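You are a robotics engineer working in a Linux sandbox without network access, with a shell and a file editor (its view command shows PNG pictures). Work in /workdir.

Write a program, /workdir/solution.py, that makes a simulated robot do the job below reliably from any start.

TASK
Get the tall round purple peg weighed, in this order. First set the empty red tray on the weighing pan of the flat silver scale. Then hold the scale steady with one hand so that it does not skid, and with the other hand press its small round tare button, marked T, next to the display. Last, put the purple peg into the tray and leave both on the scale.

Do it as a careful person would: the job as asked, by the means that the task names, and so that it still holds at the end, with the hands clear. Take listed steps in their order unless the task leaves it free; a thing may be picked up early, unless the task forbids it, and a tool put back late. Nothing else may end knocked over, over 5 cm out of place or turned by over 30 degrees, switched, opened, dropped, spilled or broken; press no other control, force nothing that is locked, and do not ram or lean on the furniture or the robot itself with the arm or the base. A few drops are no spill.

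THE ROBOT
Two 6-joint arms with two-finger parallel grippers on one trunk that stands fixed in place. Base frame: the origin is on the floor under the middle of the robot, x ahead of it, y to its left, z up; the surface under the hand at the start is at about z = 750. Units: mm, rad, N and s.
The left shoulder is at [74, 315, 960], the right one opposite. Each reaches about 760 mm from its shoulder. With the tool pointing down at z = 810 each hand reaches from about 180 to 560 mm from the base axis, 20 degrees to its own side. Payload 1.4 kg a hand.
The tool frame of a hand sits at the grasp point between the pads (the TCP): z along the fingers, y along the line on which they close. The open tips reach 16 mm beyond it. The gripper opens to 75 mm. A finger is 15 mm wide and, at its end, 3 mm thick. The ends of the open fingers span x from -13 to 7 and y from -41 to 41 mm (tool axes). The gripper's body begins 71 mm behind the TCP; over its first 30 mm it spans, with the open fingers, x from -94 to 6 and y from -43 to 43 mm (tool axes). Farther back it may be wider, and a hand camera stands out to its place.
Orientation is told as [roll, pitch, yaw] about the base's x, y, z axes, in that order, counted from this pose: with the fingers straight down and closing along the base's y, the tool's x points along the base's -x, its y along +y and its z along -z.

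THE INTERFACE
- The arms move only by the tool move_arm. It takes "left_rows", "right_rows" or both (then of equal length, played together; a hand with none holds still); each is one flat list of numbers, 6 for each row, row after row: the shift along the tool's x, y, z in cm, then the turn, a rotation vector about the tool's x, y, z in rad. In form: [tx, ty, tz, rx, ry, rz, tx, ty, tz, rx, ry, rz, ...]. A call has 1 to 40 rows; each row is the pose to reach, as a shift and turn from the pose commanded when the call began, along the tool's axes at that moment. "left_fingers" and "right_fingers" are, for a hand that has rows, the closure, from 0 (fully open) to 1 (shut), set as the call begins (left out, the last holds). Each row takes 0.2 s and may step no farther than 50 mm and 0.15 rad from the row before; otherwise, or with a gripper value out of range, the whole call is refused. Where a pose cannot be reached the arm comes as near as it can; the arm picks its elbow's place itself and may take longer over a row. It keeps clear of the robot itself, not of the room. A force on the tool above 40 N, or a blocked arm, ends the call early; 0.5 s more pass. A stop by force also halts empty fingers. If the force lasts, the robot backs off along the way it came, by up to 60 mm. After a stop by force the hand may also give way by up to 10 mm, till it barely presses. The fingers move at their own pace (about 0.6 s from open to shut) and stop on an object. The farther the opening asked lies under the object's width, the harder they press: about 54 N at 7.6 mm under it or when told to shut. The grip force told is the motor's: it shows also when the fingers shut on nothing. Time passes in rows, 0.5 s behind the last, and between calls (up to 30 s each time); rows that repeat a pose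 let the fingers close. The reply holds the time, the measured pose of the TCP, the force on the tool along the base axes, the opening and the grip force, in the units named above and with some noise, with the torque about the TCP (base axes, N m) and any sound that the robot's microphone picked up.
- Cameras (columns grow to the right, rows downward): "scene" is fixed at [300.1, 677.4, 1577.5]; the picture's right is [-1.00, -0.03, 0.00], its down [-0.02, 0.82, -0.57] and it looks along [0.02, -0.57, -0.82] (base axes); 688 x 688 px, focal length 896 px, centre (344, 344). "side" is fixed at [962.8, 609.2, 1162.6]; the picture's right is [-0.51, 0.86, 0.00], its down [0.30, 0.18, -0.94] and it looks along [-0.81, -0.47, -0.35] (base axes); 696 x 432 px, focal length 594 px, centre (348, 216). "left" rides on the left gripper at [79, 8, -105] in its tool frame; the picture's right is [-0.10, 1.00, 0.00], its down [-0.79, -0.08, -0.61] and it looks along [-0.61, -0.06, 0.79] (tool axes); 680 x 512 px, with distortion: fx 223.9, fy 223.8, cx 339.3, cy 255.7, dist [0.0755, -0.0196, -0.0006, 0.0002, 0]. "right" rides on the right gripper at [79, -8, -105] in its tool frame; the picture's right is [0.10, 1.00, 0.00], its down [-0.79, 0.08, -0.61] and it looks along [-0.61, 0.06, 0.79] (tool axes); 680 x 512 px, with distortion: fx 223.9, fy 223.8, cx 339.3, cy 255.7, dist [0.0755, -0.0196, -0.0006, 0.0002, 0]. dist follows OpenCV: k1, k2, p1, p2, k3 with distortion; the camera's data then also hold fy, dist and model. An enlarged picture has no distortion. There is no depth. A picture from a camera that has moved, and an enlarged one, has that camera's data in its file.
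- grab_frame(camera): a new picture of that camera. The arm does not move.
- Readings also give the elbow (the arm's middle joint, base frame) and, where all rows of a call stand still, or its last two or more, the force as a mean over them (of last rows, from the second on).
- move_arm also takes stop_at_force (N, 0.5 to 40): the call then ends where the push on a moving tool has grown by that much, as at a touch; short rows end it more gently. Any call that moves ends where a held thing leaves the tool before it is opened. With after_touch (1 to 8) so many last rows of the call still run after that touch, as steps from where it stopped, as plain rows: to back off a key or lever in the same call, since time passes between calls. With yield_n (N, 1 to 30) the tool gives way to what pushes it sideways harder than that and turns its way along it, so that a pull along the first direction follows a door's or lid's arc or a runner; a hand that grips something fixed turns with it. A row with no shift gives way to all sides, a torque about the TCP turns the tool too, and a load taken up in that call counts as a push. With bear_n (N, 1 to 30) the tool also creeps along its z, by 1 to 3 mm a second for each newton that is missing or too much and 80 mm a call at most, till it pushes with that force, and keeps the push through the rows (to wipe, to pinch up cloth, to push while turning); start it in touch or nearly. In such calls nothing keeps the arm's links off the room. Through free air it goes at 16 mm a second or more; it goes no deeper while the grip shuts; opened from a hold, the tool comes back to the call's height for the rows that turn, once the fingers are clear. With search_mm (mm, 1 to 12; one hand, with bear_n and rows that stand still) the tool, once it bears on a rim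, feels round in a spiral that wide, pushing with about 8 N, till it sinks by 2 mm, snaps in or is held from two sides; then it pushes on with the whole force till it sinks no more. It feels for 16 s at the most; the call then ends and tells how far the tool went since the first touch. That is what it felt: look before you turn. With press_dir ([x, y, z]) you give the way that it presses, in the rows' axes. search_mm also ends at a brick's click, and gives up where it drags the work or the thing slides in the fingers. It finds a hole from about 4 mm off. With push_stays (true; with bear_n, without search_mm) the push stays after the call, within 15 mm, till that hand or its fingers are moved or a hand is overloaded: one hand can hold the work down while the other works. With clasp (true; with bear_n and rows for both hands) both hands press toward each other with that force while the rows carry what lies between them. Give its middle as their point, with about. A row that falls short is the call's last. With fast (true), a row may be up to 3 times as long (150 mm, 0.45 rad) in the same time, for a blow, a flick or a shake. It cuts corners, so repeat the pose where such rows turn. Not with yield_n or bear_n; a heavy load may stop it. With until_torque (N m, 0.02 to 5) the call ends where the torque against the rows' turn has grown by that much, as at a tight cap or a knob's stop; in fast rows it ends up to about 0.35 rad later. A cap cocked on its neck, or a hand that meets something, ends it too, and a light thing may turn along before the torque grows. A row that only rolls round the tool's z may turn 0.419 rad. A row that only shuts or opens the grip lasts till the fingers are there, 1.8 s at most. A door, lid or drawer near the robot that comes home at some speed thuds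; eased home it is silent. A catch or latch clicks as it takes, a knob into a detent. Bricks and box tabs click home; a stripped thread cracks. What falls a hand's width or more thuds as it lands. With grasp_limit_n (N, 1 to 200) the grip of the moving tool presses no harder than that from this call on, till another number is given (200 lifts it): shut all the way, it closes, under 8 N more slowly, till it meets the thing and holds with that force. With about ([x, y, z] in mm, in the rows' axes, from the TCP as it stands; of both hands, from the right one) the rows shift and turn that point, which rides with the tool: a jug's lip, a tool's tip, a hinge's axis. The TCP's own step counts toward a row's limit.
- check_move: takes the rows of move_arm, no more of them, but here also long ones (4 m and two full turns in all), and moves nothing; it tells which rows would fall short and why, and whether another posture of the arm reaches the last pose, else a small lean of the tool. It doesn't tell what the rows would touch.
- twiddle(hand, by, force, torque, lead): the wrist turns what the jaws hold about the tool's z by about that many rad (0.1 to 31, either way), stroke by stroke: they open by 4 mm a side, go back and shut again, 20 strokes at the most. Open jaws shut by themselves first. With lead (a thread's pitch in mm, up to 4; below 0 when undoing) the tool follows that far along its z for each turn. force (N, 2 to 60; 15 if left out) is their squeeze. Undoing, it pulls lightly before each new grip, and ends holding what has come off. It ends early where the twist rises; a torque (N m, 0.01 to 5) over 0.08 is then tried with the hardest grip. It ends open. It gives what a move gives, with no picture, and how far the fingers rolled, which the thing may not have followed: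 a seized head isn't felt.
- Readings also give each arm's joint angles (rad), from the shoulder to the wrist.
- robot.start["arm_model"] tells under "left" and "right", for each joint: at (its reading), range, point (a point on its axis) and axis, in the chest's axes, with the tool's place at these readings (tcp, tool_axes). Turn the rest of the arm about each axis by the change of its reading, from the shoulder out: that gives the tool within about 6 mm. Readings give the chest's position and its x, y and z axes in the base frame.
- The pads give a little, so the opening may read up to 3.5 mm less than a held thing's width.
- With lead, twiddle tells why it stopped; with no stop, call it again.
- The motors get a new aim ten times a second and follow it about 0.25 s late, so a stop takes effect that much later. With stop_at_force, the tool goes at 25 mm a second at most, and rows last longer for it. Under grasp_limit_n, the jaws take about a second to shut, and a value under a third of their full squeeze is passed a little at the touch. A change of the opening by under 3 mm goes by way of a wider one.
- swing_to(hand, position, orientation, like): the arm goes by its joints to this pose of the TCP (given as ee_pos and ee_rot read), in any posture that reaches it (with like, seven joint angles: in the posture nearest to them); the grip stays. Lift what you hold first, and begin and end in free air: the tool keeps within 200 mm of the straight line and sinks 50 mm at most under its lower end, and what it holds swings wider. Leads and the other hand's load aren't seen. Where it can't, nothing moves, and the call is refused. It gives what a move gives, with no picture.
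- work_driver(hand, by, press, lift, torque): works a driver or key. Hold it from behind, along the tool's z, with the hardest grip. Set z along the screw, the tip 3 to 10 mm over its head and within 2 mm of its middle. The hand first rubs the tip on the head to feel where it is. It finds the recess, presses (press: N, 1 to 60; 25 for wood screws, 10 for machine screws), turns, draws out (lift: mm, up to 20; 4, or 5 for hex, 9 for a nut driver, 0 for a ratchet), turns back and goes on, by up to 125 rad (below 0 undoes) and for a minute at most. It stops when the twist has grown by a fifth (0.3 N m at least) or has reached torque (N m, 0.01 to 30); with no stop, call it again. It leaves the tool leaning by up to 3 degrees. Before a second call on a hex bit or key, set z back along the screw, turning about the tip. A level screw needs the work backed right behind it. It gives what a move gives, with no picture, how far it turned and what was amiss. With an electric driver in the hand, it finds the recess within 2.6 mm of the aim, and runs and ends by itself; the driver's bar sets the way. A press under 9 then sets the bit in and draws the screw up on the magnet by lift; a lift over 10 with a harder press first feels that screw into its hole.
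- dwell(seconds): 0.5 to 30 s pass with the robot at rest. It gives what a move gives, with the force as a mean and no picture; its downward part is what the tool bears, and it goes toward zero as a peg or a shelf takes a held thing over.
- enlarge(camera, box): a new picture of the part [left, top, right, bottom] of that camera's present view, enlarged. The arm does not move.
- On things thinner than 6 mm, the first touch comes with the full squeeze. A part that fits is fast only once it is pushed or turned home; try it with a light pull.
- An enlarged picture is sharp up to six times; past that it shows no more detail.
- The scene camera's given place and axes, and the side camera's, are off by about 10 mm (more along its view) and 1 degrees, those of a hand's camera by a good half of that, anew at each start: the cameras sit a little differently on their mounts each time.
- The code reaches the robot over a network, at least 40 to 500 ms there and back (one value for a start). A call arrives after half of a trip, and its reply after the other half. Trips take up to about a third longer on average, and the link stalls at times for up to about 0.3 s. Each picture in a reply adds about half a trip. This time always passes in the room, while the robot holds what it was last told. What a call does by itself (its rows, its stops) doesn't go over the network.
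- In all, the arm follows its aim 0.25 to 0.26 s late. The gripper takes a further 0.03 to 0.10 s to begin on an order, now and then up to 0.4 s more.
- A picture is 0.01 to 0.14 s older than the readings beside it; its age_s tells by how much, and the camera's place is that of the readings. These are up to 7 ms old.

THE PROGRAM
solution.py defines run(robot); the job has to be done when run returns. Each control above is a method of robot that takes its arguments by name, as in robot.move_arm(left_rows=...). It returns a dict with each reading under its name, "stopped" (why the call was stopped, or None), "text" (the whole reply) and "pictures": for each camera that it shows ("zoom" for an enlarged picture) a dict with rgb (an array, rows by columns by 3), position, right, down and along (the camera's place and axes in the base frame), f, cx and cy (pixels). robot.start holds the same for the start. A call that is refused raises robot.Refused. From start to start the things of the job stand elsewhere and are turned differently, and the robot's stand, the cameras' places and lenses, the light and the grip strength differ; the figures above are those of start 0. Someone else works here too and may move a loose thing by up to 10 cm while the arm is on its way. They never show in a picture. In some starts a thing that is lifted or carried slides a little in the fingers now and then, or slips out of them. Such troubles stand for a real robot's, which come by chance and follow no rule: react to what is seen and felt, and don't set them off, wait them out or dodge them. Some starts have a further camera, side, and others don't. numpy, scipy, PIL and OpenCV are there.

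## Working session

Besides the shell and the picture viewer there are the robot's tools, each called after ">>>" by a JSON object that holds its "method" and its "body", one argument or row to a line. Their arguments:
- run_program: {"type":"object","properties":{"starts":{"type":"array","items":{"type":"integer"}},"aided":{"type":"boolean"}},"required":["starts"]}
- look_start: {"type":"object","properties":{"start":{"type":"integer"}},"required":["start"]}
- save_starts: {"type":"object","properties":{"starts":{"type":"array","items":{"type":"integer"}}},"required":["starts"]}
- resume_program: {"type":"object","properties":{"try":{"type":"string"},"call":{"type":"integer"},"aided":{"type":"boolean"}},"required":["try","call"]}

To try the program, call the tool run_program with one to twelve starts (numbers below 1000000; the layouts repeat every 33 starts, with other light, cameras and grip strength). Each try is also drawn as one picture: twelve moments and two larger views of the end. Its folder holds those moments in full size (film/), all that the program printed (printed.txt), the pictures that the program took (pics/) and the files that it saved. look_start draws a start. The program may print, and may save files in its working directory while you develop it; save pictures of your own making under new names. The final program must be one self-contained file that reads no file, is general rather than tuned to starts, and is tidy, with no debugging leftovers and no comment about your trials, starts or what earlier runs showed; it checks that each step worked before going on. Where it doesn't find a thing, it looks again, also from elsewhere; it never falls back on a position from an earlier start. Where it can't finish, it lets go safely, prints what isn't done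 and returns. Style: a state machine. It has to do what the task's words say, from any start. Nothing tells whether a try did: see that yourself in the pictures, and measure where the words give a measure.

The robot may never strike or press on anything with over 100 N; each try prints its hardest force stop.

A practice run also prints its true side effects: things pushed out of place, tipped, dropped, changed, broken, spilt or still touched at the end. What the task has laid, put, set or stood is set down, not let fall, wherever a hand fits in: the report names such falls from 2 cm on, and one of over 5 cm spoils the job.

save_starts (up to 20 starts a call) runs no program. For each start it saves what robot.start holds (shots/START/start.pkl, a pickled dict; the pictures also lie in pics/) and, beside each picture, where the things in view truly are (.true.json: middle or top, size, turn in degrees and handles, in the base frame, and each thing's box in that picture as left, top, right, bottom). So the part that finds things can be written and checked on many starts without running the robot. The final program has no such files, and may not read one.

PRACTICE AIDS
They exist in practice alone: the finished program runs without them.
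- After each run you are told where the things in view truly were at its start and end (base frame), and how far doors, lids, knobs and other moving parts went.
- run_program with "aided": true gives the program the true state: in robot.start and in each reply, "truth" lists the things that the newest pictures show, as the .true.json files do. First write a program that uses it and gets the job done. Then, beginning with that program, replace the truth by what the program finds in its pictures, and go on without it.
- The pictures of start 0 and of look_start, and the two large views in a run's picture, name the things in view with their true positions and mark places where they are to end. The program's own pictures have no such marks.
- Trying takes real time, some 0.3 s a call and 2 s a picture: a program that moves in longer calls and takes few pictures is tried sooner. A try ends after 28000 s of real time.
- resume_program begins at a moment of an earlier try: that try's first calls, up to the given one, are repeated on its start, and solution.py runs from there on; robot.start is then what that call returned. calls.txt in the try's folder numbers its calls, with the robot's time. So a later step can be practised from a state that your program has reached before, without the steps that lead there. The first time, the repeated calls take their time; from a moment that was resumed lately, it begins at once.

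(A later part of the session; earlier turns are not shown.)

>>> {"method": "run_program", "body": {
  "starts": [3,5,6,7,8,9,10,11]
}}

```text
start 3: the program ran to its end; ended at 120 s after 97 calls; force stops 0; side effects: none; picture: runs/009_start3/film.png
truly, at the start (base frame, mm): sorting tray middle [432.0, 369.0, 764.0], turned -172.0 degrees; bench scale pan top [494.0, 40.0, 768.0], turned -45.0 degrees; bench scale middle [481.0, 27.0, 759.0], turned -45.0 degrees; bench scale tare button middle [460.0, -73.0, 769.0], slid to -0.0 (shut 0.0, open 2.0); thick peg middle [255.0, -125.0, 785.0], turned -119.0 degrees; cube middle [296.0, -363.0, 762.0], turned -26.0 degrees; sponge middle [590.0, 510.0, 766.0]; dial middle [270.0, 670.0, 798.0], turned to 0.0 degrees (shut 0.0, open 355.0)
truly, at the end (base frame, mm): sorting tray middle [496.0, 38.0, 782.0], turned 136.0 degrees; bench scale pan top [494.0, 40.0, 768.0], turned -45.0 degrees; bench scale middle [481.0, 27.0, 759.0], turned -45.0 degrees; bench scale tare button middle [460.0, -73.0, 769.0], slid to -0.0 (shut 0.0, open 2.0); thick peg middle [502.0, 41.0, 807.0], turned -119.0 degrees; cube middle [296.0, -363.0, 762.0], turned -26.0 degrees; cube middle [345.0, -483.0, 797.0], turned -44.0 degrees; cube middle [225.0, -461.0, 762.0], turned -82.0 degrees; plain wooden block middle [345.0, -477.0, 767.0], turned -63.0 degrees; cube middle [266.0, -518.0, 762.0], turned -64.0 degrees; cube middle [351.0, -569.0, 787.0], turned -56.0 degrees; cube middle [471.0, -493.0, 762.0], turned -28.0 degrees; cube middle [316.0, -571.0, 762.0], turned -90.0 degrees; cube middle [350.0, -570.0, 762.0], turned -60.0 degrees; plain wooden block middle [462.0, -552.0, 767.0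], turned -61.0 degrees; cube middle [207.0, -612.0, 762.0], turned -105.0 degrees
truly, parts that move: bench scale tare button slides from 0 (shut) to 2 (open) mm: -0 at the start, -0 to 2 on the way, -0 at the end; dial turns from 0 (shut) to 355 (open) degrees: 0 at the start, 0 to 0 on the way, 0 at the end
Done: the peg stands in the tray on the tared scale.
calls 98 cpu 6

start 5: the program ran to its end; ended at 148 s after 89 calls; force stops 0; side effects: none; picture: runs/009_start5/film.png
truly, at the start (base frame, mm): sorting tray middle [344.0, 288.0, 764.0], turned -2.0 degrees; bench scale pan top [360.0, 50.0, 768.0], turned -100.0 degrees; bench scale middle [342.0, 53.0, 759.0], turned -100.0 degrees; bench scale tare button middle [248.0, 14.0, 769.0], slid to -0.0 (shut 0.0, open 2.0); thick peg middle [253.0, -192.0, 785.0], turned 44.0 degrees; cube middle [296.0, -313.0, 762.0], turned -26.0 degrees; cube middle [225.0, -411.0, 762.0], turned -82.0 degrees
truly, at the end (base frame, mm): sorting tray middle [358.0, 50.0, 782.0], turned -99.0 degrees; bench scale pan top [360.0, 50.0, 768.0], turned -100.0 degrees; bench scale middle [342.0, 53.0, 759.0], turned -100.0 degrees; bench scale tare button middle [248.0, 13.0, 769.0], slid to -0.0 (shut 0.0, open 2.0); thick peg middle [360.0, 49.0, 807.0], turned 44.0 degrees; cube middle [345.0, -433.0, 797.0], turned -44.0 degrees; cube middle [296.0, -313.0, 762.0], turned -26.0 degrees; plain wooden block middle [345.0, -427.0, 767.0], turned -63.0 degrees; cube middle [225.0, -411.0, 762.0], turned -82.0 degrees; cube middle [266.0, -468.0, 762.0], turned -64.0 degrees; cube middle [351.0, -519.0, 787.0], turned -56.0 degrees; cube middle [316.0, -521.0, 762.0], turned -90.0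 degrees; cube middle [350.0, -520.0, 762.0], turned -60.0 degrees; cube middle [471.0, -443.0, 762.0], turned -28.0 degrees; plain wooden block middle [462.0, -502.0, 767.0], turned -61.0 degrees; white cylinder cap middle [415.0, -611.0, 977.0], turned -70.0 degrees
truly, parts that move: bench scale tare button slides from 0 (shut) to 2 (open) mm: -0 at the start, -0 to 2 on the way, -0 at the end; dial turns from 0 (shut) to 355 (open) degrees: 0 at the start, 0 to 0 on the way, 0 at the end
Done: the peg stands in the tray on the tared scale.
calls 90 cpu 6

start 6: the program ran to its end; ended at 116 s after 96 calls; force stops 0; side effects: none; picture: runs/009_start6/film.png
truly, at the start (base frame, mm): sorting tray middle [409.0, 246.0, 764.0], turned -29.0 degrees; bench scale pan top [478.0, 41.0, 768.0], turned -92.0 degrees; bench scale middle [460.0, 42.0, 759.0], turned -92.0 degrees; bench scale tare button middle [372.0, -10.0, 769.0], slid to -0.0 (shut 0.0, open 2.0); thick peg middle [441.0, -280.0, 785.0], turned -174.0 degrees; cube middle [346.0, -363.0, 762.0], turned -26.0 degrees; cube middle [275.0, -461.0, 762.0], turned -82.0 degrees; cube middle [395.0, -483.0, 797.0], turned -44.0 degrees; plain wooden block middle [395.0, -477.0, 767.0], turned -63.0 degrees
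truly, at the end (base frame, mm): sorting tray middle [480.0, 39.0, 782.0], turned -92.0 degrees; bench scale pan top [478.0, 41.0, 768.0], turned -92.0 degrees; bench scale middle [460.0, 42.0, 759.0], turned -92.0 degrees; bench scale tare button middle [372.0, -10.0, 769.0], slid to -0.0 (shut 0.0, open 2.0); thick peg middle [483.0, 41.0, 807.0], turned -151.0 degrees; cube middle [346.0, -363.0, 762.0], turned -26.0 degrees; cube middle [275.0, -461.0, 762.0], turned -82.0 degrees; cube middle [395.0, -483.0, 797.0], turned -44.0 degrees; plain wooden block middle [395.0, -477.0, 767.0], turned -63.0 degrees; cube middle [316.0, -518.0, 762.0], turned -64.0 degrees; cube middle [401.0, -569.0, 787.0], turned -56.0 degrees; cube middle [366.0, -571.0, 762.0], turned -90.0 degrees; cube middle [400.0, -570.0, 762.0], turned -60.0 degrees; cube middle [521.0, -493.0, 762.0], turned -28.0 degrees; cube middle [257.0, -612.0, 762.0], turned -105.0 degrees; plain wooden block middle [512.0, -552.0, 767.0], turned -61.0 degrees
truly, parts that move: bench scale tare button slides from 0 (shut) to 2 (open) mm: -0 at the start, -0 to 2 on the way, -0 at the end; dial turns from 0 (shut) to 355 (open) degrees: 0 at the start, 0 to 0 on the way, 0 at the end
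grasp_tray: the tray is somewhere else
Done: the peg stands in the tray on the tared scale.
calls 97 cpu 7

start 7: the program ran to its end; ended at 147 s after 97 calls; force stops 0; side effects: none; picture: runs/009_start7/film.png
truly, at the start (base frame, mm): sorting tray middle [396.0, 166.0, 764.0], turned 174.0 degrees; bench scale pan top [344.0, -21.0, 768.0], turned -96.0 degrees; bench scale middle [326.0, -19.0, 759.0], turned -96.0 degrees; bench scale tare button middle [235.0, -65.0, 769.0], slid to -0.0 (shut 0.0, open 2.0); thick peg middle [383.0, -179.0, 785.0], turned -5.0 degrees; cube middle [296.0, -413.0, 762.0], turned -26.0 degrees
truly, at the end (base frame, mm): sorting tray middle [343.0, -21.0, 782.0], turned 84.0 degrees; bench scale pan top [344.0, -21.0, 768.0], turned -96.0 degrees; bench scale middle [326.0, -19.0, 759.0], turned -96.0 degrees; bench scale tare button middle [235.0, -65.0, 769.0], slid to -0.0 (shut 0.0, open 2.0); thick peg middle [340.0, -22.0, 807.0], turned -3.0 degrees; cube middle [296.0, -413.0, 762.0], turned -26.0 degrees; cube middle [345.0, -533.0, 797.0], turned -44.0 degrees; cube middle [225.0, -511.0, 762.0], turned -82.0 degrees; plain wooden block middle [345.0, -527.0, 767.0], turned -63.0 degrees; cube middle [266.0, -568.0, 762.0], turned -64.0 degrees; dial middle [270.0, 620.0, 798.0], turned to 0.0 degrees (shut 0.0, open 355.0); cube middle [471.0, -543.0, 762.0], turned -28.0 degrees; cube middle [351.0, -619.0, 787.0], turned -56.0 degrees; kitchen timer middle [270.0, 620.0, 767.0], turned -80.0 degrees; cube middle [316.0, -621.0, 762.0], turned -90.0 degrees; cube middle [350.0, -620.0, 762.0], turned -60.0 degrees
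truly, parts that move: bench scale tare button slides from 0 (shut) to 2 (open) mm: -0 at the start, -0 to 2 on the way, -0 at the end; dial turns from 0 (shut) to 355 (open) degrees: 0 at the start, 0 to 0 on the way, 0 at the end; small spray bottle trigger turns from 0 (shut) to 20 (open) degrees: -0 at the start, -0 to -0 on the way, -0 at the end
grasp_peg: the peg is somewhere else
Done: the peg stands in the tray on the tared scale.
calls 98 cpu 8

start 8: the program ran to its end; ended at 142 s after 113 calls; force stops 0; side effects: none; picture: runs/009_start8/film.png
truly, at the start (base frame, mm): sorting tray middle [620.0, 189.0, 764.0], turned 137.0 degrees; bench scale pan top [507.0, -25.0, 768.0], turned -68.0 degrees; bench scale middle [490.0, -32.0, 759.0], turned -68.0 degrees; bench scale tare button middle [431.0, -116.0, 769.0], slid to -0.0 (shut 0.0, open 2.0); thick peg middle [289.0, -117.0, 785.0], turned -65.0 degrees; cube middle [346.0, -413.0, 762.0], turned -26.0 degrees
truly, at the end (base frame, mm): sorting tray middle [508.0, -27.0, 782.0], turned 112.0 degrees; bench scale pan top [507.0, -25.0, 768.0], turned -68.0 degrees; bench scale middle [490.0, -32.0, 759.0], turned -68.0 degrees; bench scale tare button middle [432.0, -116.0, 769.0], slid to -0.0 (shut 0.0, open 2.0); thick peg middle [512.0, -25.0, 807.0], turned -61.0 degrees; cube middle [346.0, -413.0, 762.0], turned -26.0 degrees; cube middle [275.0, -511.0, 762.0], turned -82.0 degrees; cube middle [395.0, -533.0, 797.0], turned -44.0 degrees; plain wooden block middle [395.0, -527.0, 767.0], turned -63.0 degrees; cube middle [316.0, -568.0, 762.0], turned -64.0 degrees; dial middle [320.0, 620.0, 798.0], turned to 0.0 degrees (shut 0.0, open 355.0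); kitchen timer middle [320.0, 620.0, 767.0], turned -80.0 degrees; cube middle [401.0, -619.0, 787.0], turned -56.0 degrees; cube middle [366.0, -621.0, 762.0], turned -90.0 degrees; cube middle [400.0, -620.0, 762.0], turned -60.0 degrees; cube middle [521.0, -543.0, 762.0], turned -28.0 degrees
truly, parts that move: bench scale tare button slides from 0 (shut) to 2 (open) mm: -0 at the start, -0 to 2 on the way, -0 at the end; dial turns from 0 (shut) to 355 (open) degrees: 0 at the start, 0 to 0 on the way, 0 at the end; small spray bottle trigger turns from 0 (shut) to 20 (open) degrees: -0 at the start, -0 to -0 on the way, -0 at the end
set_tray: the tray stops 9 mm over its place
Done: the peg stands in the tray on the tared scale.
calls 114 cpu 9

start 9: the program ran to its end; ended at 123 s after 91 calls; force stops 0; side effects: none; picture: runs/009_start9/film.png
truly, at the start (base frame, mm): sorting tray middle [428.0, 352.0, 764.0], turned -140.0 degrees; bench scale pan top [478.0, 48.0, 768.0], turned -77.0 degrees; bench scale middle [460.0, 44.0, 759.0], turned -77.0 degrees; bench scale tare button middle [388.0, -29.0, 769.0], slid to -0.0 (shut 0.0, open 2.0); thick peg middle [358.0, -97.0, 785.0], turned -75.0 degrees; cube middle [296.0, -363.0, 762.0], turned -26.0 degrees
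truly, at the end (base frame, mm): sorting tray middle [479.0, 46.0, 782.0], turned 102.0 degrees; bench scale pan top [478.0, 48.0, 768.0], turned -77.0 degrees; bench scale middle [460.0, 44.0, 759.0], turned -77.0 degrees; bench scale tare button middle [388.0, -29.0, 769.0], slid to -0.0 (shut 0.0, open 2.0); thick peg middle [481.0, 49.0, 807.0], turned -79.0 degrees; cube middle [296.0, -363.0, 762.0], turned -26.0 degrees; cube middle [345.0, -483.0, 797.0], turned -44.0 degrees; cube middle [225.0, -460.0, 762.0], turned -82.0 degrees; plain wooden block middle [345.0, -477.0, 767.0], turned -63.0 degrees; cube middle [267.0, -518.0, 762.0], turned -63.0 degrees; cube middle [351.0, -569.0, 787.0], turned -56.0 degrees; cube middle [471.0, -493.0, 762.0], turned -28.0 degrees; cube middle [316.0, -571.0, 762.0], turned -90.0 degrees; cube middle [350.0, -570.0, 762.0], turned -60.0 degrees; plain wooden block middle [462.0, -552.0, 767.0], turned -61.0 degrees; cube middle [207.0, -611.0, 762.0], turned -105.0 degrees
truly, parts that move: bench scale tare button slides from 0 (shut) to 2 (open) mm: -0 at the start, -0 to 2 on the way, -0 at the end; dial turns from 0 (shut) to 355 (open) degrees: 0 at the start, 0 to 0 on the way, 0 at the end
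Done: the peg stands in the tray on the tared scale.
calls 92 cpu 7

start 10: the program ran to its end; ended at 124 s after 104 calls; force stops 0; side effects: none; picture: runs/009_start10/film.png
truly, at the start (base frame, mm): sorting tray middle [604.0, 281.0, 764.0], turned 17.0 degrees; bench scale pan top [468.0, 17.0, 768.0], turned -51.0 degrees; bench scale middle [454.0, 6.0, 759.0], turned -51.0 degrees; bench scale tare button middle [422.0, -91.0, 769.0], slid to -0.0 (shut 0.0, open 2.0); thick peg middle [422.0, -229.0, 785.0], turned 88.0 degrees; dial middle [320.0, 670.0, 798.0], turned to 0.0 degrees (shut 0.0, open 355.0); kitchen timer middle [320.0, 670.0, 767.0], turned -80.0 degrees; cube middle [346.0, -363.0, 762.0], turned -26.0 degrees; cube middle [275.0, -461.0, 762.0], turned -82.0 degrees; cube middle [395.0, -483.0, 797.0], turned -44.0 degrees; plain wooden block middle [395.0, -477.0, 767.0], turned -63.0 degrees; small spray bottle trigger middle [610.0, 699.0, 930.0], turned to -0.0 degrees (shut 0.0, open 20.0); cube middle [316.0, -518.0, 762.0], turned -64.0 degrees; small spray bottle middle [620.0, 670.0, 862.0], turned -70.0 degrees; sponge middle [640.0, 510.0, 766.0]
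truly, at the end (base frame, mm): sorting tray middle [467.0, 18.0, 782.0], turned -50.0 degrees; bench scale pan top [468.0, 17.0, 768.0], turned -51.0 degrees; bench scale middle [454.0, 6.0, 759.0], turned -51.0 degrees; bench scale tare button middle [423.0, -91.0, 769.0], slid to -0.0 (shut 0.0, open 2.0); thick peg middle [468.0, 19.0, 807.0], turned 87.0 degrees; cube middle [346.0, -363.0, 762.0], turned -26.0 degrees; cube middle [275.0, -461.0, 762.0], turned -82.0 degrees; cube middle [395.0, -483.0, 797.0], turned -44.0 degrees; plain wooden block middle [395.0, -477.0, 767.0], turned -63.0 degrees; cube middle [316.0, -518.0, 762.0], turned -64.0 degrees; cube middle [401.0, -569.0, 787.0], turned -56.0 degrees; cube middle [366.0, -571.0, 762.0], turned -90.0 degrees; cube middle [400.0, -570.0, 762.0], turned -60.0 degrees; cube middle [521.0, -493.0, 762.0], turned -28.0 degrees; cube middle [257.0, -612.0, 762.0], turned -105.0 degrees; plain wooden block middle [512.0, -552.0, 767.0], turned -61.0 degrees
truly, parts that move: bench scale tare button slides from 0 (shut) to 2 (open) mm: -0 at the start, -0 to 2 on the way, -0 at the end; dial turns from 0 (shut) to 355 (open) degrees: 0 at the start, 0 to 0 on the way, 0 at the end; small spray bottle trigger turns from 0 (shut) to 20 (open) degrees: -0 at the start, -0 to -0 on the way, -0 at the end
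Done: the peg stands in the tray on the tared scale.
calls 105 cpu 7

start 11: the program ran to its end; ended at 133 s after 108 calls; force stops 0; side effects: none; picture: runs/009_start11/film.png
truly, at the start (base frame, mm): sorting tray middle [534.0, 203.0, 764.0], turned -107.0 degrees; bench scale pan top [487.0, -33.0, 768.0], turned -100.0 degrees; bench scale middle [469.0, -30.0, 759.0], turned -100.0 degrees; bench scale tare button middle [375.0, -70.0, 769.0], slid to -0.0 (shut 0.0, open 2.0); thick peg middle [269.0, -163.0, 785.0], turned -44.0 degrees; dial middle [320.0, 670.0, 798.0], turned to 0.0 degrees (shut 0.0, open 355.0); kitchen timer middle [320.0, 670.0, 767.0], turned -80.0 degrees; cube middle [346.0, -363.0, 762.0], turned -26.0 degrees; cube middle [275.0, -461.0, 762.0], turned -82.0 degrees; cube middle [395.0, -483.0, 797.0], turned -44.0 degrees; plain wooden block middle [395.0, -477.0, 767.0], turned -63.0 degrees; small spray bottle trigger middle [610.0, 699.0, 930.0], turned to -0.0 degrees (shut 0.0, open 20.0); sponge middle [640.0, 510.0, 766.0]; cube middle [316.0, -518.0, 762.0], turned -64.0 degrees; small spray bottle middle [620.0, 670.0, 862.0], turned -70.0 degrees
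truly, at the end (base frame, mm): sorting tray middle [488.0, -35.0, 782.0], turned -100.0 degrees; bench scale pan top [487.0, -33.0, 768.0], turned -99.0 degrees; bench scale middle [469.0, -30.0, 759.0], turned -99.0 degrees; bench scale tare button middle [375.0, -70.0, 769.0], slid to -0.0 (shut 0.0, open 2.0); thick peg middle [490.0, -34.0, 807.0], turned -45.0 degrees; cube middle [346.0, -363.0, 762.0], turned -26.0 degrees; cube middle [275.0, -461.0, 762.0], turned -82.0 degrees; cube middle [395.0, -483.0, 797.0], turned -44.0 degrees; plain wooden block middle [395.0, -477.0, 767.0], turned -63.0 degrees; cube middle [316.0, -518.0, 762.0], turned -64.0 degrees; cube middle [401.0, -569.0, 787.0], turned -56.0 degrees; cube middle [366.0, -571.0, 762.0], turned -90.0 degrees; cube middle [400.0, -570.0, 762.0], turned -60.0 degrees; cube middle [521.0, -493.0, 762.0], turned -28.0 degrees; cube middle [257.0, -612.0, 762.0], turned -105.0 degrees; plain wooden block middle [512.0, -552.0, 767.0], turned -61.0 degrees
truly, parts that move: bench scale tare button slides from 0 (shut) to 2 (open) mm: -0 at the start, -0 to 2 on the way, -0 at the end; dial turns from 0 (shut) to 355 (open) degrees: 0 at the start, 0 to 0 on the way, 0 at the end; small spray bottle trigger turns from 0 (shut) to 20 (open) degrees: -0 at the start, -0 to -0 on the way, -0 at the end
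grasp_tray: the tray is somewhere else
Done: the peg stands in the tray on the tared scale.
calls 109 cpu 7
```

```bash
cd /workdir/dev; python3 replay.py 009_start8 | sed -n '/== grasp_tray/,/== hold_scale/p' | cut -c1-150
```

```text
== grasp_tray tilt [[0.0, 0.0, 0.0], [0.0, 0.0, 0.0]]
 12 13s l n13 d[-243 -158  124]  -> [559 174 871] F[-6  1  0] w75.0 
 13 14s l n3 d[0 0 0] {'left_fingers': 0.44} -> [559 174 871] F[-2  1  0] w42.0 
 14 15s l n2 d[ -1  11 -10]  -> [561 181 873] F[-3  0 -2] w42.0 
      pic15 left tray q0.94 [633 184 762] yaw136 lean0.08
 16 17s l n4 d[  5 -23  70]  -> [576 152 820] F[-2  1  2] w42.0 
      pic17 left tray q0.97 [624 176 750] yaw136 lean0.01
 18 20s l n3 d[-4 -1 42] {'stop_at_force': 18} -> [592 144 780] F[-5  2  1] w42.0 
      pic19 left tray q0.97 [624 176 750] yaw136 lean0.00
 20 22s l n3 d[0 0 0] {'left_fingers': 1.0} -> [594 144 781] F[-3  2  3] w2.0 
 21 23s l n3 d[0 0 0] {'left_fingers': 1.0} -> [594 144 781] F[-3  2  1] w2.0 
 22 25s l n4 d[-25  11 -50]  -> [589 144 820] F[ 1  0 -2] w2.0 
 23 26s l n3 d[-4  8 -5]  -> [594 146 828] F[ 2 -2 -2] w2.0 
      pic24 left tray q0.95 [626 179 797] yaw136 lean0.02 LOAD [12.4 44.2 26.5]
== set_tray tilt [[-3.1, 3.3, -7.7], [0.0, 0.0, 0.0]]
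 25 29s l n13 d[ -55 -221   -5]  -> [478 -46 826] F[-4  4  0] w2.0 
      pic26 left tray q0.95 [522 -28 796] yaw113 lean0.01 LOAD [12.3 44.3 26.7]
      pic26 left scale q0.97 [487 -52 754] yaw-68 lean0.02
      pic26 left peg q0.96 [ 285 -134  749] yaw4 lean0.01
 27 31s l n3 d[-15 -21 -11]  -> [457 -61 825] F[ 5 -4 -1] w2.0 
      pic28 left tray q0.97 [501 -44 785] yaw111 lean0.03 LOAD [14.2 44.2 32. ]
      pic28 left scale q0.96 [487 -52 751] yaw-68 lean0.01
      pic28 left peg q0.96 [ 285 -135  749] yaw4 lean0.01
 29 33s l n3 d[-2  3 -3]  -> [462 -65 845] F[-4  4  0] w2.0 
      pic30 left tray q0.96 [506 -47 805] yaw112 lean0.03 LOAD [14.1 44.2 32. ]
      pic30 left scale q0.96 [486 -50 750] yaw-68 lean0.01
      pic30 left peg q0.99 [ 284 -136  748] yaw4 lean0.02
 31 35s l n3 d[19 -9 26] {'stop_at_force': 18} -> [455 -59 810] F[-1  2  1] w2.0 
 32 37s l n3 d[-17  11 -14] {'stop_at_force': 18} -> [461 -63 818] F[ 0 -1 -4] w2.0 
      pic33 left tray q0.97 [505 -45 778] yaw112 lean0.01 LOAD [14.2 44.2 31.9]
      pic33 left scale q0.99 [489 -50 750] yaw-68 lean0.01
      pic33 left peg q0.99 [ 286 -134  750] yaw2 lean0.01
 34 39s l n6 d[0 0 0] {'bear_n': 2} -> [467 -69 818] F[-2  1  1] w2.0 
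set_tray: the tray stops 9 mm over its place
== recover tilt [[-2.4, 4.2, -12.8], [0.0, 0.0, 0.0]]
== survey tilt [[-2.4, 4.2, -12.8], [0.0, 0.0, 0.0]]
      pic35 left scale q0.97 [487 -53 747] yaw-68 lean0.01
      pic36 right scale q0.85 [482 -23 747] yaw-65 lean0.03
      pic39 left scale q0.96 [487 -52 746] yaw-68 lean0.03
      pic35 left peg q1.00 [ 285 -135  749] yaw1 lean0.01
      pic36 right peg q1.00 [ 284 -112  746] yaw1 lean0.02
      pic38 side peg q1.00 [ 265 -121  745] yaw1 lean0.00
      pic40 left peg q1.00 [ 286 -134  750] yaw4 lean0.00
== set_tray tilt [[-2.4, 4.2, -12.8], [0.0, 0.0, 0.0]]
 41 43s l n3 d[ -8  -1 -19]  -> [459 -64 820] F[ 0  1 -3] w2.0 
 42 44s l n3 d[-14  12 -13]  -> [467 -69 838] F[-1  0 -2] w2.0 
      pic43 left tray q0.96 [511 -51 797] yaw112 lean0.03 LOAD [14.2 44.2 31.9]
 44 46s l n3 d[ 17 -13  -5]  -> [451 -58 836] F[ 0  0 -2] w2.0 
      pic45 left tray q0.96 [495 -40 795] yaw112 lean0.01 LOAD [14.1 44.2 31.9]
      pic45 left scale q0.93 [487 -52 750] yaw-68 lean0.00
      pic45 left peg q0.96 [ 284 -135  750] yaw8 lean0.01
 46 47s l n2 d[-3  8 10]  -> [463 -66 845] F[-4  4  0] w2.0 
 47 49s l n3 d[ 10 -14   6]  -> [454 -63 832] F[-2  2  1] w2.0 
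      pic48 left tray q0.96 [498 -45 786] yaw111 lean0.02 LOAD [15.5 44.  36.4]
      pic48 left scale q0.97 [486 -52 749] yaw-68 lean0.00
      pic48 left peg q0.98 [ 283 -135  749] yaw10 lean0.00
 49 51s l n3 d[-3  5 11] {'stop_at_force': 18} -> [459 -65 820] F[-4  4  0] w2.0 
      pic50 left tray q0.96 [503 -46 776] yaw112 lean0.01 LOAD [15.5 44.  36.4]
      pic50 left scale q0.95 [487 -53 750] yaw-69 lean0.00
      pic50 left peg q0.96 [ 284 -136  750] yaw8 lean0.00
 51 53s l n6 d[0 0 0] {'bear_n': 2} -> [461 -67 813] F[-4  5  3] w2.0 
 52 54s l n3 d[0 0 0] {'left_fingers': 0.55} -> [463 -69 813] F[0 1 2] w34.0 
 53 56s l n4 d[  0   6 -67]  -> [446 -47 861] F[ 6 -7 -1] w34.0 
== inspect tilt [[-2.6, 3.9, -11.8], [0.0, 0.0, 0.0]]
 54 57s l n3 d[-21   6 -35]  -> [444 -47 895] F[ 0  0 -4] w34.0 
 55 62s l n20 d[-9 16  1]  -> [463 -53 918] F[-3  2 -1] w34.0 
 56 63s l n3 d[0 0 0] {'left_fingers': 0.0} -> [461 -52 912] F[-1  1  0] w75.0 
      pic57 left scale q0.97 [489 -45 745] yaw-69 lean0.01
      pic57 left tray q1.00 [510 -41 767] yaw111 lean0.01
== hold_scale tilt [[-2.5, 3.1, -7.3], [0.0, 0.0, 0.0]]
```

>>> {"method": "run_program", "body": {
  "starts": [12,13,14,15,16,17,18,19,20,21,22]
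}}

```text
start 12: the program ran to its end; ended at 125 s after 90 calls; force stops 0; side effects: none; picture: runs/010_start12/film.png
truly, at the start (base frame, mm): sorting tray middle [404.0, 274.0, 764.0], turned 47.0 degrees; bench scale pan top [369.0, -35.0, 768.0], turned -50.0 degrees; bench scale middle [355.0, -47.0, 759.0], turned -50.0 degrees; bench scale tare button middle [325.0, -145.0, 769.0], slid to -0.0 (shut 0.0, open 2.0); thick peg middle [361.0, -235.0, 785.0], turned -155.0 degrees; cube middle [296.0, -313.0, 762.0], turned -26.0 degrees; dial middle [270.0, 720.0, 798.0], turned to 0.0 degrees (shut 0.0, open 355.0); cube middle [345.0, -433.0, 797.0], turned -44.0 degrees; cube middle [225.0, -411.0, 762.0], turned -82.0 degrees; kitchen timer middle [270.0, 720.0, 767.0], turned -80.0 degrees; plain wooden block middle [345.0, -427.0, 767.0], turned -63.0 degrees; cube middle [266.0, -468.0, 762.0], turned -64.0 degrees; cube middle [471.0, -443.0, 762.0], turned -28.0 degrees; cube middle [351.0, -519.0, 787.0], turned -56.0 degrees; sponge middle [590.0, 560.0, 766.0]; cube middle [316.0, -521.0, 762.0], turned -90.0 degrees
truly, at the end (base frame, mm): sorting tray middle [368.0, -36.0, 782.0], turned -50.0 degrees; bench scale pan top [369.0, -35.0, 768.0], turned -50.0 degrees; bench scale middle [355.0, -47.0, 759.0], turned -50.0 degrees; bench scale tare button middle [325.0, -145.0, 769.0], slid to -0.0 (shut 0.0, open 2.0); thick peg middle [374.0, -31.0, 807.0], turned -154.0 degrees; cube middle [345.0, -433.0, 797.0], turned -44.0 degrees; cube middle [296.0, -313.0, 762.0], turned -26.0 degrees; plain wooden block middle [345.0, -427.0, 767.0], turned -63.0 degrees; cube middle [225.0, -411.0, 762.0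], turned -82.0 degrees; cube middle [266.0, -468.0, 762.0], turned -64.0 degrees; cube middle [351.0, -519.0, 787.0], turned -56.0 degrees; cube middle [316.0, -521.0, 762.0], turned -90.0 degrees; cube middle [350.0, -520.0, 762.0], turned -60.0 degrees; cube middle [471.0, -443.0, 762.0], turned -28.0 degrees; plain wooden block middle [462.0, -502.0, 767.0], turned -61.0 degrees; white cylinder cap middle [415.0, -611.0, 977.0], turned -70.0 degrees
truly, parts that move: bench scale tare button slides from 0 (shut) to 2 (open) mm: -0 at the start, -0 to 2 on the way, -0 at the end; dial turns from 0 (shut) to 355 (open) degrees: 0 at the start, 0 to 0 on the way, 0 at the end
Done: the peg stands in the tray on the tared scale.
calls 91 cpu 7

start 13: the program ran to its end; ended at 153 s after 93 calls; force stops 0; side effects: none; picture: runs/010_start13/film.png
truly, at the start (base frame, mm): sorting tray middle [562.0, 397.0, 764.0], turned -2.0 degrees; bench scale pan top [358.0, 151.0, 768.0], turned -63.0 degrees; bench scale middle [342.0, 143.0, 759.0], turned -63.0 degrees; bench scale tare button middle [290.0, 55.0, 769.0], slid to -0.0 (shut 0.0, open 2.0); thick peg middle [367.0, -127.0, 785.0], turned -47.0 degrees; dial middle [320.0, 720.0, 798.0], turned to 0.0 degrees (shut 0.0, open 355.0); kitchen timer middle [320.0, 720.0, 767.0], turned -80.0 degrees; cube middle [346.0, -313.0, 762.0], turned -26.0 degrees; cube middle [275.0, -411.0, 762.0], turned -82.0 degrees
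truly, at the end (base frame, mm): sorting tray middle [357.0, 152.0, 782.0], turned -63.0 degrees; bench scale pan top [358.0, 151.0, 768.0], turned -63.0 degrees; bench scale middle [342.0, 143.0, 759.0], turned -63.0 degrees; bench scale tare button middle [290.0, 55.0, 769.0], slid to -0.0 (shut 0.0, open 2.0); thick peg middle [360.0, 153.0, 807.0], turned -45.0 degrees; cube middle [346.0, -313.0, 762.0], turned -26.0 degrees; cube middle [275.0, -411.0, 762.0], turned -82.0 degrees; cube middle [395.0, -433.0, 797.0], turned -44.0 degrees; plain wooden block middle [395.0, -427.0, 767.0], turned -63.0 degrees; cube middle [316.0, -468.0, 762.0], turned -64.0 degrees; cube middle [401.0, -519.0, 787.0], turned -56.0 degrees; cube middle [366.0, -521.0, 762.0], turned -90.0 degrees; cube middle [400.0, -520.0, 762.0], turned -60.0 degrees; cube middle [257.0, -562.0, 762.0], turned -105.0 degrees; cube middle [521.0, -443.0, 762.0], turned -28.0 degrees; white cylinder cap middle [465.0, -611.0, 977.0], turned -70.0 degrees
truly, parts that move: bench scale tare button slides from 0 (shut) to 2 (open) mm: -0 at the start, -0 to 2 on the way, -0 at the end; dial turns from 0 (shut) to 355 (open) degrees: 0 at the start, 0 to 0 on the way, 0 at the end
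Done: the peg stands in the tray on the tared scale.
calls 94 cpu 8

start 14: the program ran to its end; ended at 127 s after 98 calls; force stops 0; side effects: none; picture: runs/010_start14/film.png
truly, at the start (base frame, mm): sorting tray middle [415.0, 334.0, 764.0], turned 38.0 degrees; bench scale pan top [421.0, 58.0, 768.0], turned -108.0 degrees; bench scale middle [404.0, 64.0, 759.0], turned -108.0 degrees; bench scale tare button middle [305.0, 39.0, 769.0], slid to -0.0 (shut 0.0, open 2.0); thick peg middle [276.0, -202.0, 785.0], turned -156.0 degrees; cube middle [346.0, -313.0, 762.0], turned -26.0 degrees; cube middle [275.0, -411.0, 762.0], turned -82.0 degrees
truly, at the end (base frame, mm): sorting tray middle [419.0, 58.0, 782.0], turned -108.0 degrees; bench scale pan top [421.0, 58.0, 768.0], turned -108.0 degrees; bench scale middle [404.0, 64.0, 759.0], turned -108.0 degrees; bench scale tare button middle [305.0, 38.0, 769.0], slid to -0.0 (shut 0.0, open 2.0); thick peg middle [425.0, 62.0, 807.0], turned -158.0 degrees; cube middle [346.0, -313.0, 762.0], turned -26.0 degrees; cube middle [275.0, -411.0, 762.0], turned -82.0 degrees; cube middle [395.0, -433.0, 797.0], turned -44.0 degrees; plain wooden block middle [395.0, -427.0, 767.0], turned -63.0 degrees; cube middle [316.0, -468.0, 762.0], turned -64.0 degrees; cube middle [401.0, -519.0, 787.0], turned -56.0 degrees; cube middle [366.0, -521.0, 762.0], turned -90.0 degrees; cube middle [400.0, -520.0, 762.0], turned -60.0 degrees; cube middle [257.0, -562.0, 762.0], turned -105.0 degrees; cube middle [521.0, -443.0, 762.0], turned -28.0 degrees; white cylinder cap middle [465.0, -611.0, 977.0], turned -70.0 degrees
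truly, parts that move: bench scale tare button slides from 0 (shut) to 2 (open) mm: -0 at the start, -0 to 2 on the way, -0 at the end; dial turns from 0 (shut) to 355 (open) degrees: 0 at the start, 0 to 0 on the way, 0 at the end
Done: the peg stands in the tray on the tared scale.
calls 99 cpu 10

start 15: the program ran to its end; ended at 160 s after 98 calls; force stops 0; side effects: none; picture: runs/010_start15/film.png
truly, at the start (base frame, mm): sorting tray middle [514.0, 223.0, 764.0], turned 24.0 degrees; bench scale pan top [436.0, 17.0, 768.0], turned -95.0 degrees; bench scale middle [418.0, 19.0, 759.0], turned -95.0 degrees; bench scale tare button middle [327.0, -28.0, 769.0], slid to -0.0 (shut 0.0, open 2.0); thick peg middle [492.0, -236.0, 785.0], turned -174.0 degrees; cube middle [446.0, -313.0, 762.0], turned -26.0 degrees; dial middle [420.0, 720.0, 798.0], turned to 0.0 degrees (shut 0.0, open 355.0); kitchen timer middle [420.0, 720.0, 767.0], turned -80.0 degrees; cube middle [375.0, -411.0, 762.0], turned -82.0 degrees; cube middle [495.0, -433.0, 797.0], turned -44.0 degrees; plain wooden block middle [495.0, -427.0, 767.0], turned -63.0 degrees; cube middle [416.0, -468.0, 762.0], turned -64.0 degrees
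truly, at the end (base frame, mm): sorting tray middle [436.0, 17.0, 782.0], turned -95.0 degrees; bench scale pan top [436.0, 17.0, 768.0], turned -95.0 degrees; bench scale middle [418.0, 19.0, 759.0], turned -95.0 degrees; bench scale tare button middle [327.0, -28.0, 769.0], slid to -0.0 (shut 0.0, open 2.0); thick peg middle [439.0, 20.0, 807.0], turned -176.0 degrees; cube middle [375.0, -411.0, 762.0], turned -82.0 degrees; cube middle [446.0, -313.0, 762.0], turned -26.0 degrees; cube middle [416.0, -468.0, 762.0], turned -64.0 degrees; cube middle [495.0, -433.0, 797.0], turned -44.0 degrees; plain wooden block middle [495.0, -427.0, 767.0], turned -63.0 degrees; cube middle [357.0, -562.0, 762.0], turned -105.0 degrees; cube middle [466.0, -521.0, 762.0], turned -90.0 degrees; cube middle [501.0, -519.0, 787.0], turned -56.0 degrees; cube middle [500.0, -520.0, 762.0], turned -60.0 degrees; earth lead middle [370.0, -405.0, 577.0]; white cylinder cap middle [565.0, -612.0, 977.0], turned -70.0 degrees
truly, parts that move: bench scale tare button slides from 0 (shut) to 2 (open) mm: -0 at the start, -0 to 2 on the way, -0 at the end; dial turns from 0 (shut) to 355 (open) degrees: 0 at the start, 0 to 0 on the way, 0 at the end
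Done: the peg stands in the tray on the tared scale.
calls 99 cpu 7

start 16: the program ran to its end; ended at 127 s after 96 calls; force stops 0; side effects: none; picture: runs/010_start16/film.png
truly, at the start (base frame, mm): sorting tray middle [516.0, 344.0, 764.0], turned 119.0 degrees; bench scale pan top [376.0, 102.0, 768.0], turned -96.0 degrees; bench scale middle [358.0, 104.0, 759.0], turned -96.0 degrees; bench scale tare button middle [267.0, 58.0, 769.0], slid to -0.0 (shut 0.0, open 2.0); thick peg middle [360.0, -143.0, 785.0], turned -134.0 degrees; cube middle [296.0, -313.0, 762.0], turned -26.0 degrees; cube middle [225.0, -411.0, 762.0], turned -82.0 degrees; sponge middle [590.0, 560.0, 766.0]; dial middle [270.0, 720.0, 798.0], turned to 0.0 degrees (shut 0.0, open 355.0); cube middle [345.0, -433.0, 797.0], turned -44.0 degrees
truly, at the end (base frame, mm): sorting tray middle [377.0, 101.0, 782.0], turned 84.0 degrees; bench scale pan top [376.0, 102.0, 768.0], turned -96.0 degrees; bench scale middle [358.0, 104.0, 759.0], turned -96.0 degrees; bench scale tare button middle [267.0, 58.0, 769.0], slid to -0.0 (shut 0.0, open 2.0); thick peg middle [378.0, 99.0, 807.0], turned -134.0 degrees; cube middle [296.0, -313.0, 762.0], turned -26.0 degrees; cube middle [345.0, -433.0, 797.0], turned -44.0 degrees; plain wooden block middle [345.0, -427.0, 767.0], turned -63.0 degrees; cube middle [225.0, -411.0, 762.0], turned -82.0 degrees; cube middle [266.0, -468.0, 762.0], turned -64.0 degrees; cube middle [351.0, -519.0, 787.0], turned -56.0 degrees; cube middle [316.0, -521.0, 762.0], turned -90.0 degrees; cube middle [350.0, -520.0, 762.0], turned -60.0 degrees; cube middle [471.0, -443.0, 762.0], turned -28.0 degrees; plain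 wooden block middle [462.0, -502.0, 767.0], turned -61.0 degrees; white cylinder cap middle [415.0, -611.0, 977.0], turned -70.0 degrees
truly, parts that move: bench scale tare button slides from 0 (shut) to 2 (open) mm: -0 at the start, -0 to 2 on the way, -0 at the end; dial turns from 0 (shut) to 355 (open) degrees: 0 at the start, 0 to 0 on the way, 0 at the end
Done: the peg stands in the tray on the tared scale.
calls 97 cpu 8

start 17: the program ran to its end; ended at 337 s after 304 calls; force stops 0; side effects: none; picture: runs/010_start17/film.png
truly, at the start (base frame, mm): sorting tray middle [411.0, 416.0, 764.0], turned -61.0 degrees; bench scale pan top [398.0, 106.0, 768.0], turned -55.0 degrees; bench scale middle [383.0, 96.0, 759.0], turned -55.0 degrees; bench scale tare button middle [345.0, 1.0, 769.0], slid to -0.0 (shut 0.0, open 2.0); thick peg middle [222.0, -198.0, 785.0], turned 127.0 degrees; dial middle [270.0, 720.0, 798.0], turned to 0.0 degrees (shut 0.0, open 355.0); kitchen timer middle [270.0, 720.0, 767.0], turned -80.0 degrees; cube middle [296.0, -313.0, 762.0], turned -26.0 degrees
truly, at the end (base frame, mm): sorting tray middle [400.0, 104.0, 782.0], turned -55.0 degrees; bench scale pan top [398.0, 106.0, 768.0], turned -55.0 degrees; bench scale middle [383.0, 96.0, 759.0], turned -55.0 degrees; bench scale tare button middle [345.0, 1.0, 769.0], slid to -0.0 (shut 0.0, open 2.0); thick peg middle [222.0, -198.0, 785.0], turned 127.0 degrees; cube middle [296.0, -313.0, 762.0], turned -26.0 degrees; sponge middle [590.0, 560.0, 766.0]; dial middle [270.0, 720.0, 798.0], turned to 0.0 degrees (shut 0.0, open 355.0); kitchen timer middle [270.0, 720.0, 767.0], turned -80.0 degrees; measuring beaker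 middle [710.0, 400.0, 800.0], turned -90.0 degrees
truly, parts that move: bench scale tare button slides from 0 (shut) to 2 (open) mm: -0 at the start, -0 to 2 on the way, -0 at the end; dial turns from 0 (shut) to 355 (open) degrees: 0 at the start, 0 to 0 on the way, 0 at the end
grasp_peg: the right hand falls short of its aim
grasp_peg: the right hand falls short of its aim
grasp_peg: the right hand falls short of its aim
grasp_peg: the right hand falls short of its aim
grasp_peg: the right hand falls short of its aim
grasp_peg: the right hand falls short of its aim
grasp_peg: the right hand falls short of its aim
grasp_peg: the right hand falls short of its aim
grasp_peg: the right hand falls short of its aim
grasp_peg: the right hand falls short of its aim
grasp_peg: the right hand falls short of its aim
grasp_peg: the right hand falls short of its aim
Not done: putting the peg into the tray.
calls 305 cpu 39

start 18: the program ran to its end; ended at 318 s after 266 calls; force stops 0; side effects: none; picture: runs/010_start18/film.png
truly, at the start (base frame, mm): sorting tray middle [482.0, 293.0, 764.0], turned 13.0 degrees; bench scale pan top [372.0, 13.0, 768.0], turned -100.0 degrees; bench scale middle [354.0, 16.0, 759.0], turned -100.0 degrees; bench scale tare button middle [260.0, -23.0, 769.0], slid to -0.0 (shut 0.0, open 2.0); thick peg middle [194.0, -165.0, 785.0], turned 67.0 degrees; dial middle [270.0, 670.0, 798.0], turned to 0.0 degrees (shut 0.0, open 355.0); kitchen timer middle [270.0, 670.0, 767.0], turned -80.0 degrees; cube middle [296.0, -363.0, 762.0], turned -26.0 degrees; small spray bottle middle [570.0, 670.0, 862.0], turned -70.0 degrees; sponge middle [590.0, 510.0, 766.0]; cube middle [345.0, -483.0, 797.0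], turned -44.0 degrees; cube middle [225.0, -460.0, 762.0], turned -82.0 degrees; plain wooden block middle [345.0, -477.0, 767.0], turned -63.0 degrees
truly, at the end (base frame, mm): sorting tray middle [371.0, 13.0, 782.0], turned -100.0 degrees; bench scale pan top [372.0, 13.0, 768.0], turned -100.0 degrees; bench scale middle [354.0, 16.0, 759.0], turned -100.0 degrees; bench scale tare button middle [260.0, -24.0, 769.0], slid to -0.0 (shut 0.0, open 2.0); thick peg middle [194.0, -165.0, 785.0], turned 67.0 degrees; dial middle [270.0, 670.0, 798.0], turned to 0.0 degrees (shut 0.0, open 355.0); cube middle [296.0, -363.0, 762.0], turned -26.0 degrees; kitchen timer middle [270.0, 670.0, 767.0], turned -80.0 degrees; sponge middle [590.0, 510.0, 766.0]; measuring beaker middle [710.0, 350.0, 800.0], turned -90.0 degrees; small spray bottle middle [570.0, 670.0, 862.0], turned -70.0 degrees
truly, parts that move: bench scale tare button slides from 0 (shut) to 2 (open) mm: -0 at the start, -0 to 2 on the way, -0 at the end; dial turns from 0 (shut) to 355 (open) degrees: 0 at the start, 0 to 0 on the way, 0 at the end
grasp_peg: the right hand does not see the peg
grasp_peg: the peg is somewhere else
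grasp_peg: the right hand does not see the peg
grasp_peg: the right hand does not see the peg
grasp_peg: the right hand does not see the peg
grasp_peg: the right hand falls short of its aim
grasp_peg: the right hand falls short of its aim
grasp_peg: the right hand falls short of its aim
grasp_peg: the right hand does not see the peg
grasp_peg: the right hand does not see the peg
grasp_peg: the right hand does not see the peg
grasp_peg: the right hand does not see the peg
Not done: putting the peg into the tray.
calls 267 cpu 47

start 19: the program ran to its end; ended at 264 s after 165 calls; force stops 0; side effects: none; picture: runs/010_start19/film.png
truly, at the start (base frame, mm): sorting tray middle [448.0, 323.0, 764.0], turned -85.0 degrees; bench scale pan top [388.0, 80.0, 768.0], turned -90.0 degrees; bench scale middle [370.0, 80.0, 759.0], turned -90.0 degrees; bench scale tare button middle [284.0, 25.0, 769.0], slid to -0.0 (shut 0.0, open 2.0); thick peg middle [214.0, -211.0, 785.0], turned -167.0 degrees; dial middle [270.0, 720.0, 798.0], turned to 0.0 degrees (shut 0.0, open 355.0); kitchen timer middle [270.0, 720.0, 767.0], turned -80.0 degrees; cube middle [296.0, -313.0, 762.0], turned -26.0 degrees; small spray bottle trigger middle [560.0, 749.0, 930.0], turned to -0.0 degrees (shut 0.0, open 20.0); cube middle [225.0, -411.0, 762.0], turned -82.0 degrees; sponge middle [590.0, 560.0, 766.0]; small spray bottle middle [570.0, 720.0, 862.0], turned -70.0 degrees; cube middle [345.0, -433.0, 797.0], turned -44.0 degrees; plain wooden block middle [345.0, -427.0, 767.0], turned -63.0 degrees
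truly, at the end (base frame, mm): sorting tray middle [389.0, 79.0, 782.0], turned -90.0 degrees; bench scale pan top [388.0, 80.0, 768.0], turned -90.0 degrees; bench scale middle [370.0, 80.0, 759.0], turned -90.0 degrees; bench scale tare button middle [284.0, 25.0, 769.0], slid to -0.0 (shut 0.0, open 2.0); thick peg middle [388.0, 79.0, 807.0], turned -166.0 degrees; cube middle [345.0, -433.0, 797.0], turned -44.0 degrees; cube middle [296.0, -313.0, 762.0], turned -26.0 degrees; plain wooden block middle [345.0, -427.0, 767.0], turned -63.0 degrees; cube middle [225.0, -411.0, 762.0], turned -82.0 degrees; cube middle [266.0, -468.0, 762.0], turned -64.0 degrees; cube middle [351.0, -519.0, 787.0], turned -56.0 degrees; cube middle [316.0, -521.0, 762.0], turned -90.0 degrees; cube middle [350.0, -520.0, 762.0], turned -60.0 degrees; cube middle [471.0, -443.0, 762.0], turned -28.0 degrees; plain wooden block middle [462.0, -502.0, 767.0], turned -61.0 degrees; white cylinder cap middle [415.0, -611.0, 977.0], turned -70.0 degrees
truly, parts that move: bench scale tare button slides from 0 (shut) to 2 (open) mm: -0 at the start, -0 to 2 on the way, -0 at the end; dial turns from 0 (shut) to 355 (open) degrees: 0 at the start, 0 to 0 on the way, 0 at the end; small spray bottle trigger turns from 0 (shut) to 20 (open) degrees: -0 at the start, -0 to -0 on the way, -0 at the end
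grasp_peg: the right hand falls short of its aim
grasp_peg: the right hand does not see the peg
Done: the peg stands in the tray on the tared scale.
calls 166 cpu 17

start 20: the program ran to its end; ended at 521 s after 351 calls; force stops 0; side effects: none; picture: runs/010_start20/film.png
truly, at the start (base frame, mm): sorting tray middle [406.0, 258.0, 764.0], turned -140.0 degrees; bench scale pan top [315.0, -18.0, 768.0], turned -112.0 degrees; bench scale middle [298.0, -11.0, 759.0], turned -112.0 degrees; bench scale tare button middle [198.0, -29.0, 769.0], slid to -0.0 (shut 0.0, open 2.0); thick peg middle [308.0, -247.0, 785.0], turned -52.0 degrees; cube middle [296.0, -363.0, 762.0], turned -26.0 degrees
truly, at the end (base frame, mm): sorting tray middle [313.0, -16.0, 782.0], turned 69.0 degrees; bench scale pan top [315.0, -18.0, 768.0], turned -112.0 degrees; bench scale middle [298.0, -12.0, 759.0], turned -112.0 degrees; bench scale tare button middle [198.0, -31.0, 769.0], slid to -0.0 (shut 0.0, open 2.0); thick peg middle [308.0, -247.0, 785.0], turned -52.0 degrees; cube middle [296.0, -363.0, 762.0], turned -26.0 degrees; cube middle [225.0, -460.0, 762.0], turned -82.0 degrees
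truly, parts that move: bench scale tare button slides from 0 (shut) to 2 (open) mm: -0 at the start, -0 to -0 on the way, -0 at the end; dial turns from 0 (shut) to 355 (open) degrees: 0 at the start, 0 to 0 on the way, 0 at the end
set_tray: the left hand does not see the scale
survey: no camera shows the scale
survey: no camera shows the scale
press_tare: the right hand does not see the scale
press_tare: the right hand does not see the scale
press_tare: the right hand does not see the scale
press_tare: the right hand does not see the scale
press_tare: the right hand does not see the scale
press_tare: the right hand does not see the scale
press_tare: the right hand does not see the scale
press_tare: the right hand does not see the scale
press_tare: the right hand does not see the scale
Not done: taring the scale, putting the peg into the tray.
calls 352 cpu 49

start 21: the program ran to its end; ended at 553 s after 370 calls; force stops 0; side effects: none; picture: runs/010_start21/film.png
truly, at the start (base frame, mm): sorting tray middle [430.0, 274.0, 764.0], turned -125.0 degrees; bench scale pan top [330.0, 18.0, 768.0], turned -100.0 degrees; bench scale middle [312.0, 21.0, 759.0], turned -100.0 degrees; bench scale tare button middle [218.0, -19.0, 769.0], slid to -0.0 (shut 0.0, open 2.0); thick peg middle [309.0, -198.0, 785.0], turned 18.0 degrees; cube middle [296.0, -363.0, 762.0], turned -26.0 degrees; sponge middle [590.0, 510.0, 766.0]
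truly, at the end (base frame, mm): sorting tray middle [330.0, 16.0, 782.0], turned 81.0 degrees; bench scale pan top [330.0, 17.0, 768.0], turned -99.0 degrees; bench scale middle [312.0, 20.0, 759.0], turned -99.0 degrees; bench scale tare button middle [218.0, -21.0, 769.0], slid to -0.0 (shut 0.0, open 2.0); thick peg middle [309.0, -198.0, 785.0], turned 18.0 degrees; cube middle [296.0, -363.0, 762.0], turned -26.0 degrees; cube middle [225.0, -461.0, 762.0], turned -82.0 degrees
truly, parts that move: bench scale tare button slides from 0 (shut) to 2 (open) mm: -0 at the start, -0 to -0 on the way, -0 at the end; dial turns from 0 (shut) to 355 (open) degrees: 0 at the start, 0 to 0 on the way, 0 at the end
press_tare: the right hand does not see the scale
press_tare: the right hand does not see the scale
press_tare: the right hand does not see the scale
press_tare: the right hand does not see the scale
press_tare: the right hand does not see the scale
press_tare: the right hand does not see the scale
press_tare: the right hand does not see the scale
press_tare: the right hand does not see the scale
press_tare: the right hand does not see the scale
press_tare: the right hand does not see the scale
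press_tare: the right hand does not see the scale
press_tare: the right hand does not see the scale
Not done: taring the scale, putting the peg into the tray.
calls 371 cpu 45

start 22: the program ran to its end; ended at 482 s after 391 calls; force stops 0; side effects: none; picture: runs/010_start22/film.png
truly, at the start (base frame, mm): sorting tray middle [421.0, 265.0, 764.0], turned -104.0 degrees; bench scale pan top [335.0, 12.0, 768.0], turned -102.0 degrees; bench scale middle [317.0, 16.0, 759.0], turned -102.0 degrees; bench scale tare button middle [221.0, -20.0, 769.0], slid to -0.0 (shut 0.0, open 2.0); thick peg middle [378.0, -162.0, 785.0], turned 176.0 degrees; dial middle [270.0, 720.0, 798.0], turned to 0.0 degrees (shut 0.0, open 355.0); cube middle [296.0, -313.0, 762.0], turned -26.0 degrees; kitchen timer middle [270.0, 720.0, 767.0], turned -80.0 degrees; cube middle [225.0, -410.0, 762.0], turned -82.0 degrees; cube middle [345.0, -433.0, 797.0], turned -44.0 degrees; plain wooden block middle [345.0, -427.0, 767.0], turned -63.0 degrees; small spray bottle middle [570.0, 720.0, 862.0], turned -70.0 degrees
truly, at the end (base frame, mm): sorting tray middle [336.0, 11.0, 782.0], turned -102.0 degrees; bench scale pan top [335.0, 11.0, 768.0], turned -101.0 degrees; bench scale middle [317.0, 15.0, 759.0], turned -101.0 degrees; bench scale tare button middle [222.0, -22.0, 769.0], slid to -0.0 (shut 0.0, open 2.0); thick peg middle [378.0, -162.0, 785.0], turned 176.0 degrees; cube middle [296.0, -313.0, 762.0], turned -26.0 degrees; cube middle [225.0, -410.0, 762.0], turned -82.0 degrees; cube middle [345.0, -433.0, 797.0], turned -44.0 degrees; plain wooden block middle [345.0, -427.0, 767.0], turned -63.0 degrees
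truly, parts that move: bench scale tare button slides from 0 (shut) to 2 (open) mm: -0 at the start, -0 to -0 on the way, -0 at the end; dial turns from 0 (shut) to 355 (open) degrees: 0 at the start, 0 to 0 on the way, 0 at the end
press_tare: the right hand does not see the scale
press_tare: the right hand does not see the scale
press_tare: the right hand does not see the scale
press_tare: the right hand does not see the scale
press_tare: the right hand does not see the scale
press_tare: the right hand does not see the scale
press_tare: the right hand does not see the scale
press_tare: the right hand does not see the scale
press_tare: the right hand does not see the scale
press_tare: the right hand does not see the scale
press_tare: the right hand does not see the scale
press_tare: the right hand does not see the scale
Not done: taring the scale, putting the peg into the tray.
calls 392 cpu 52
```

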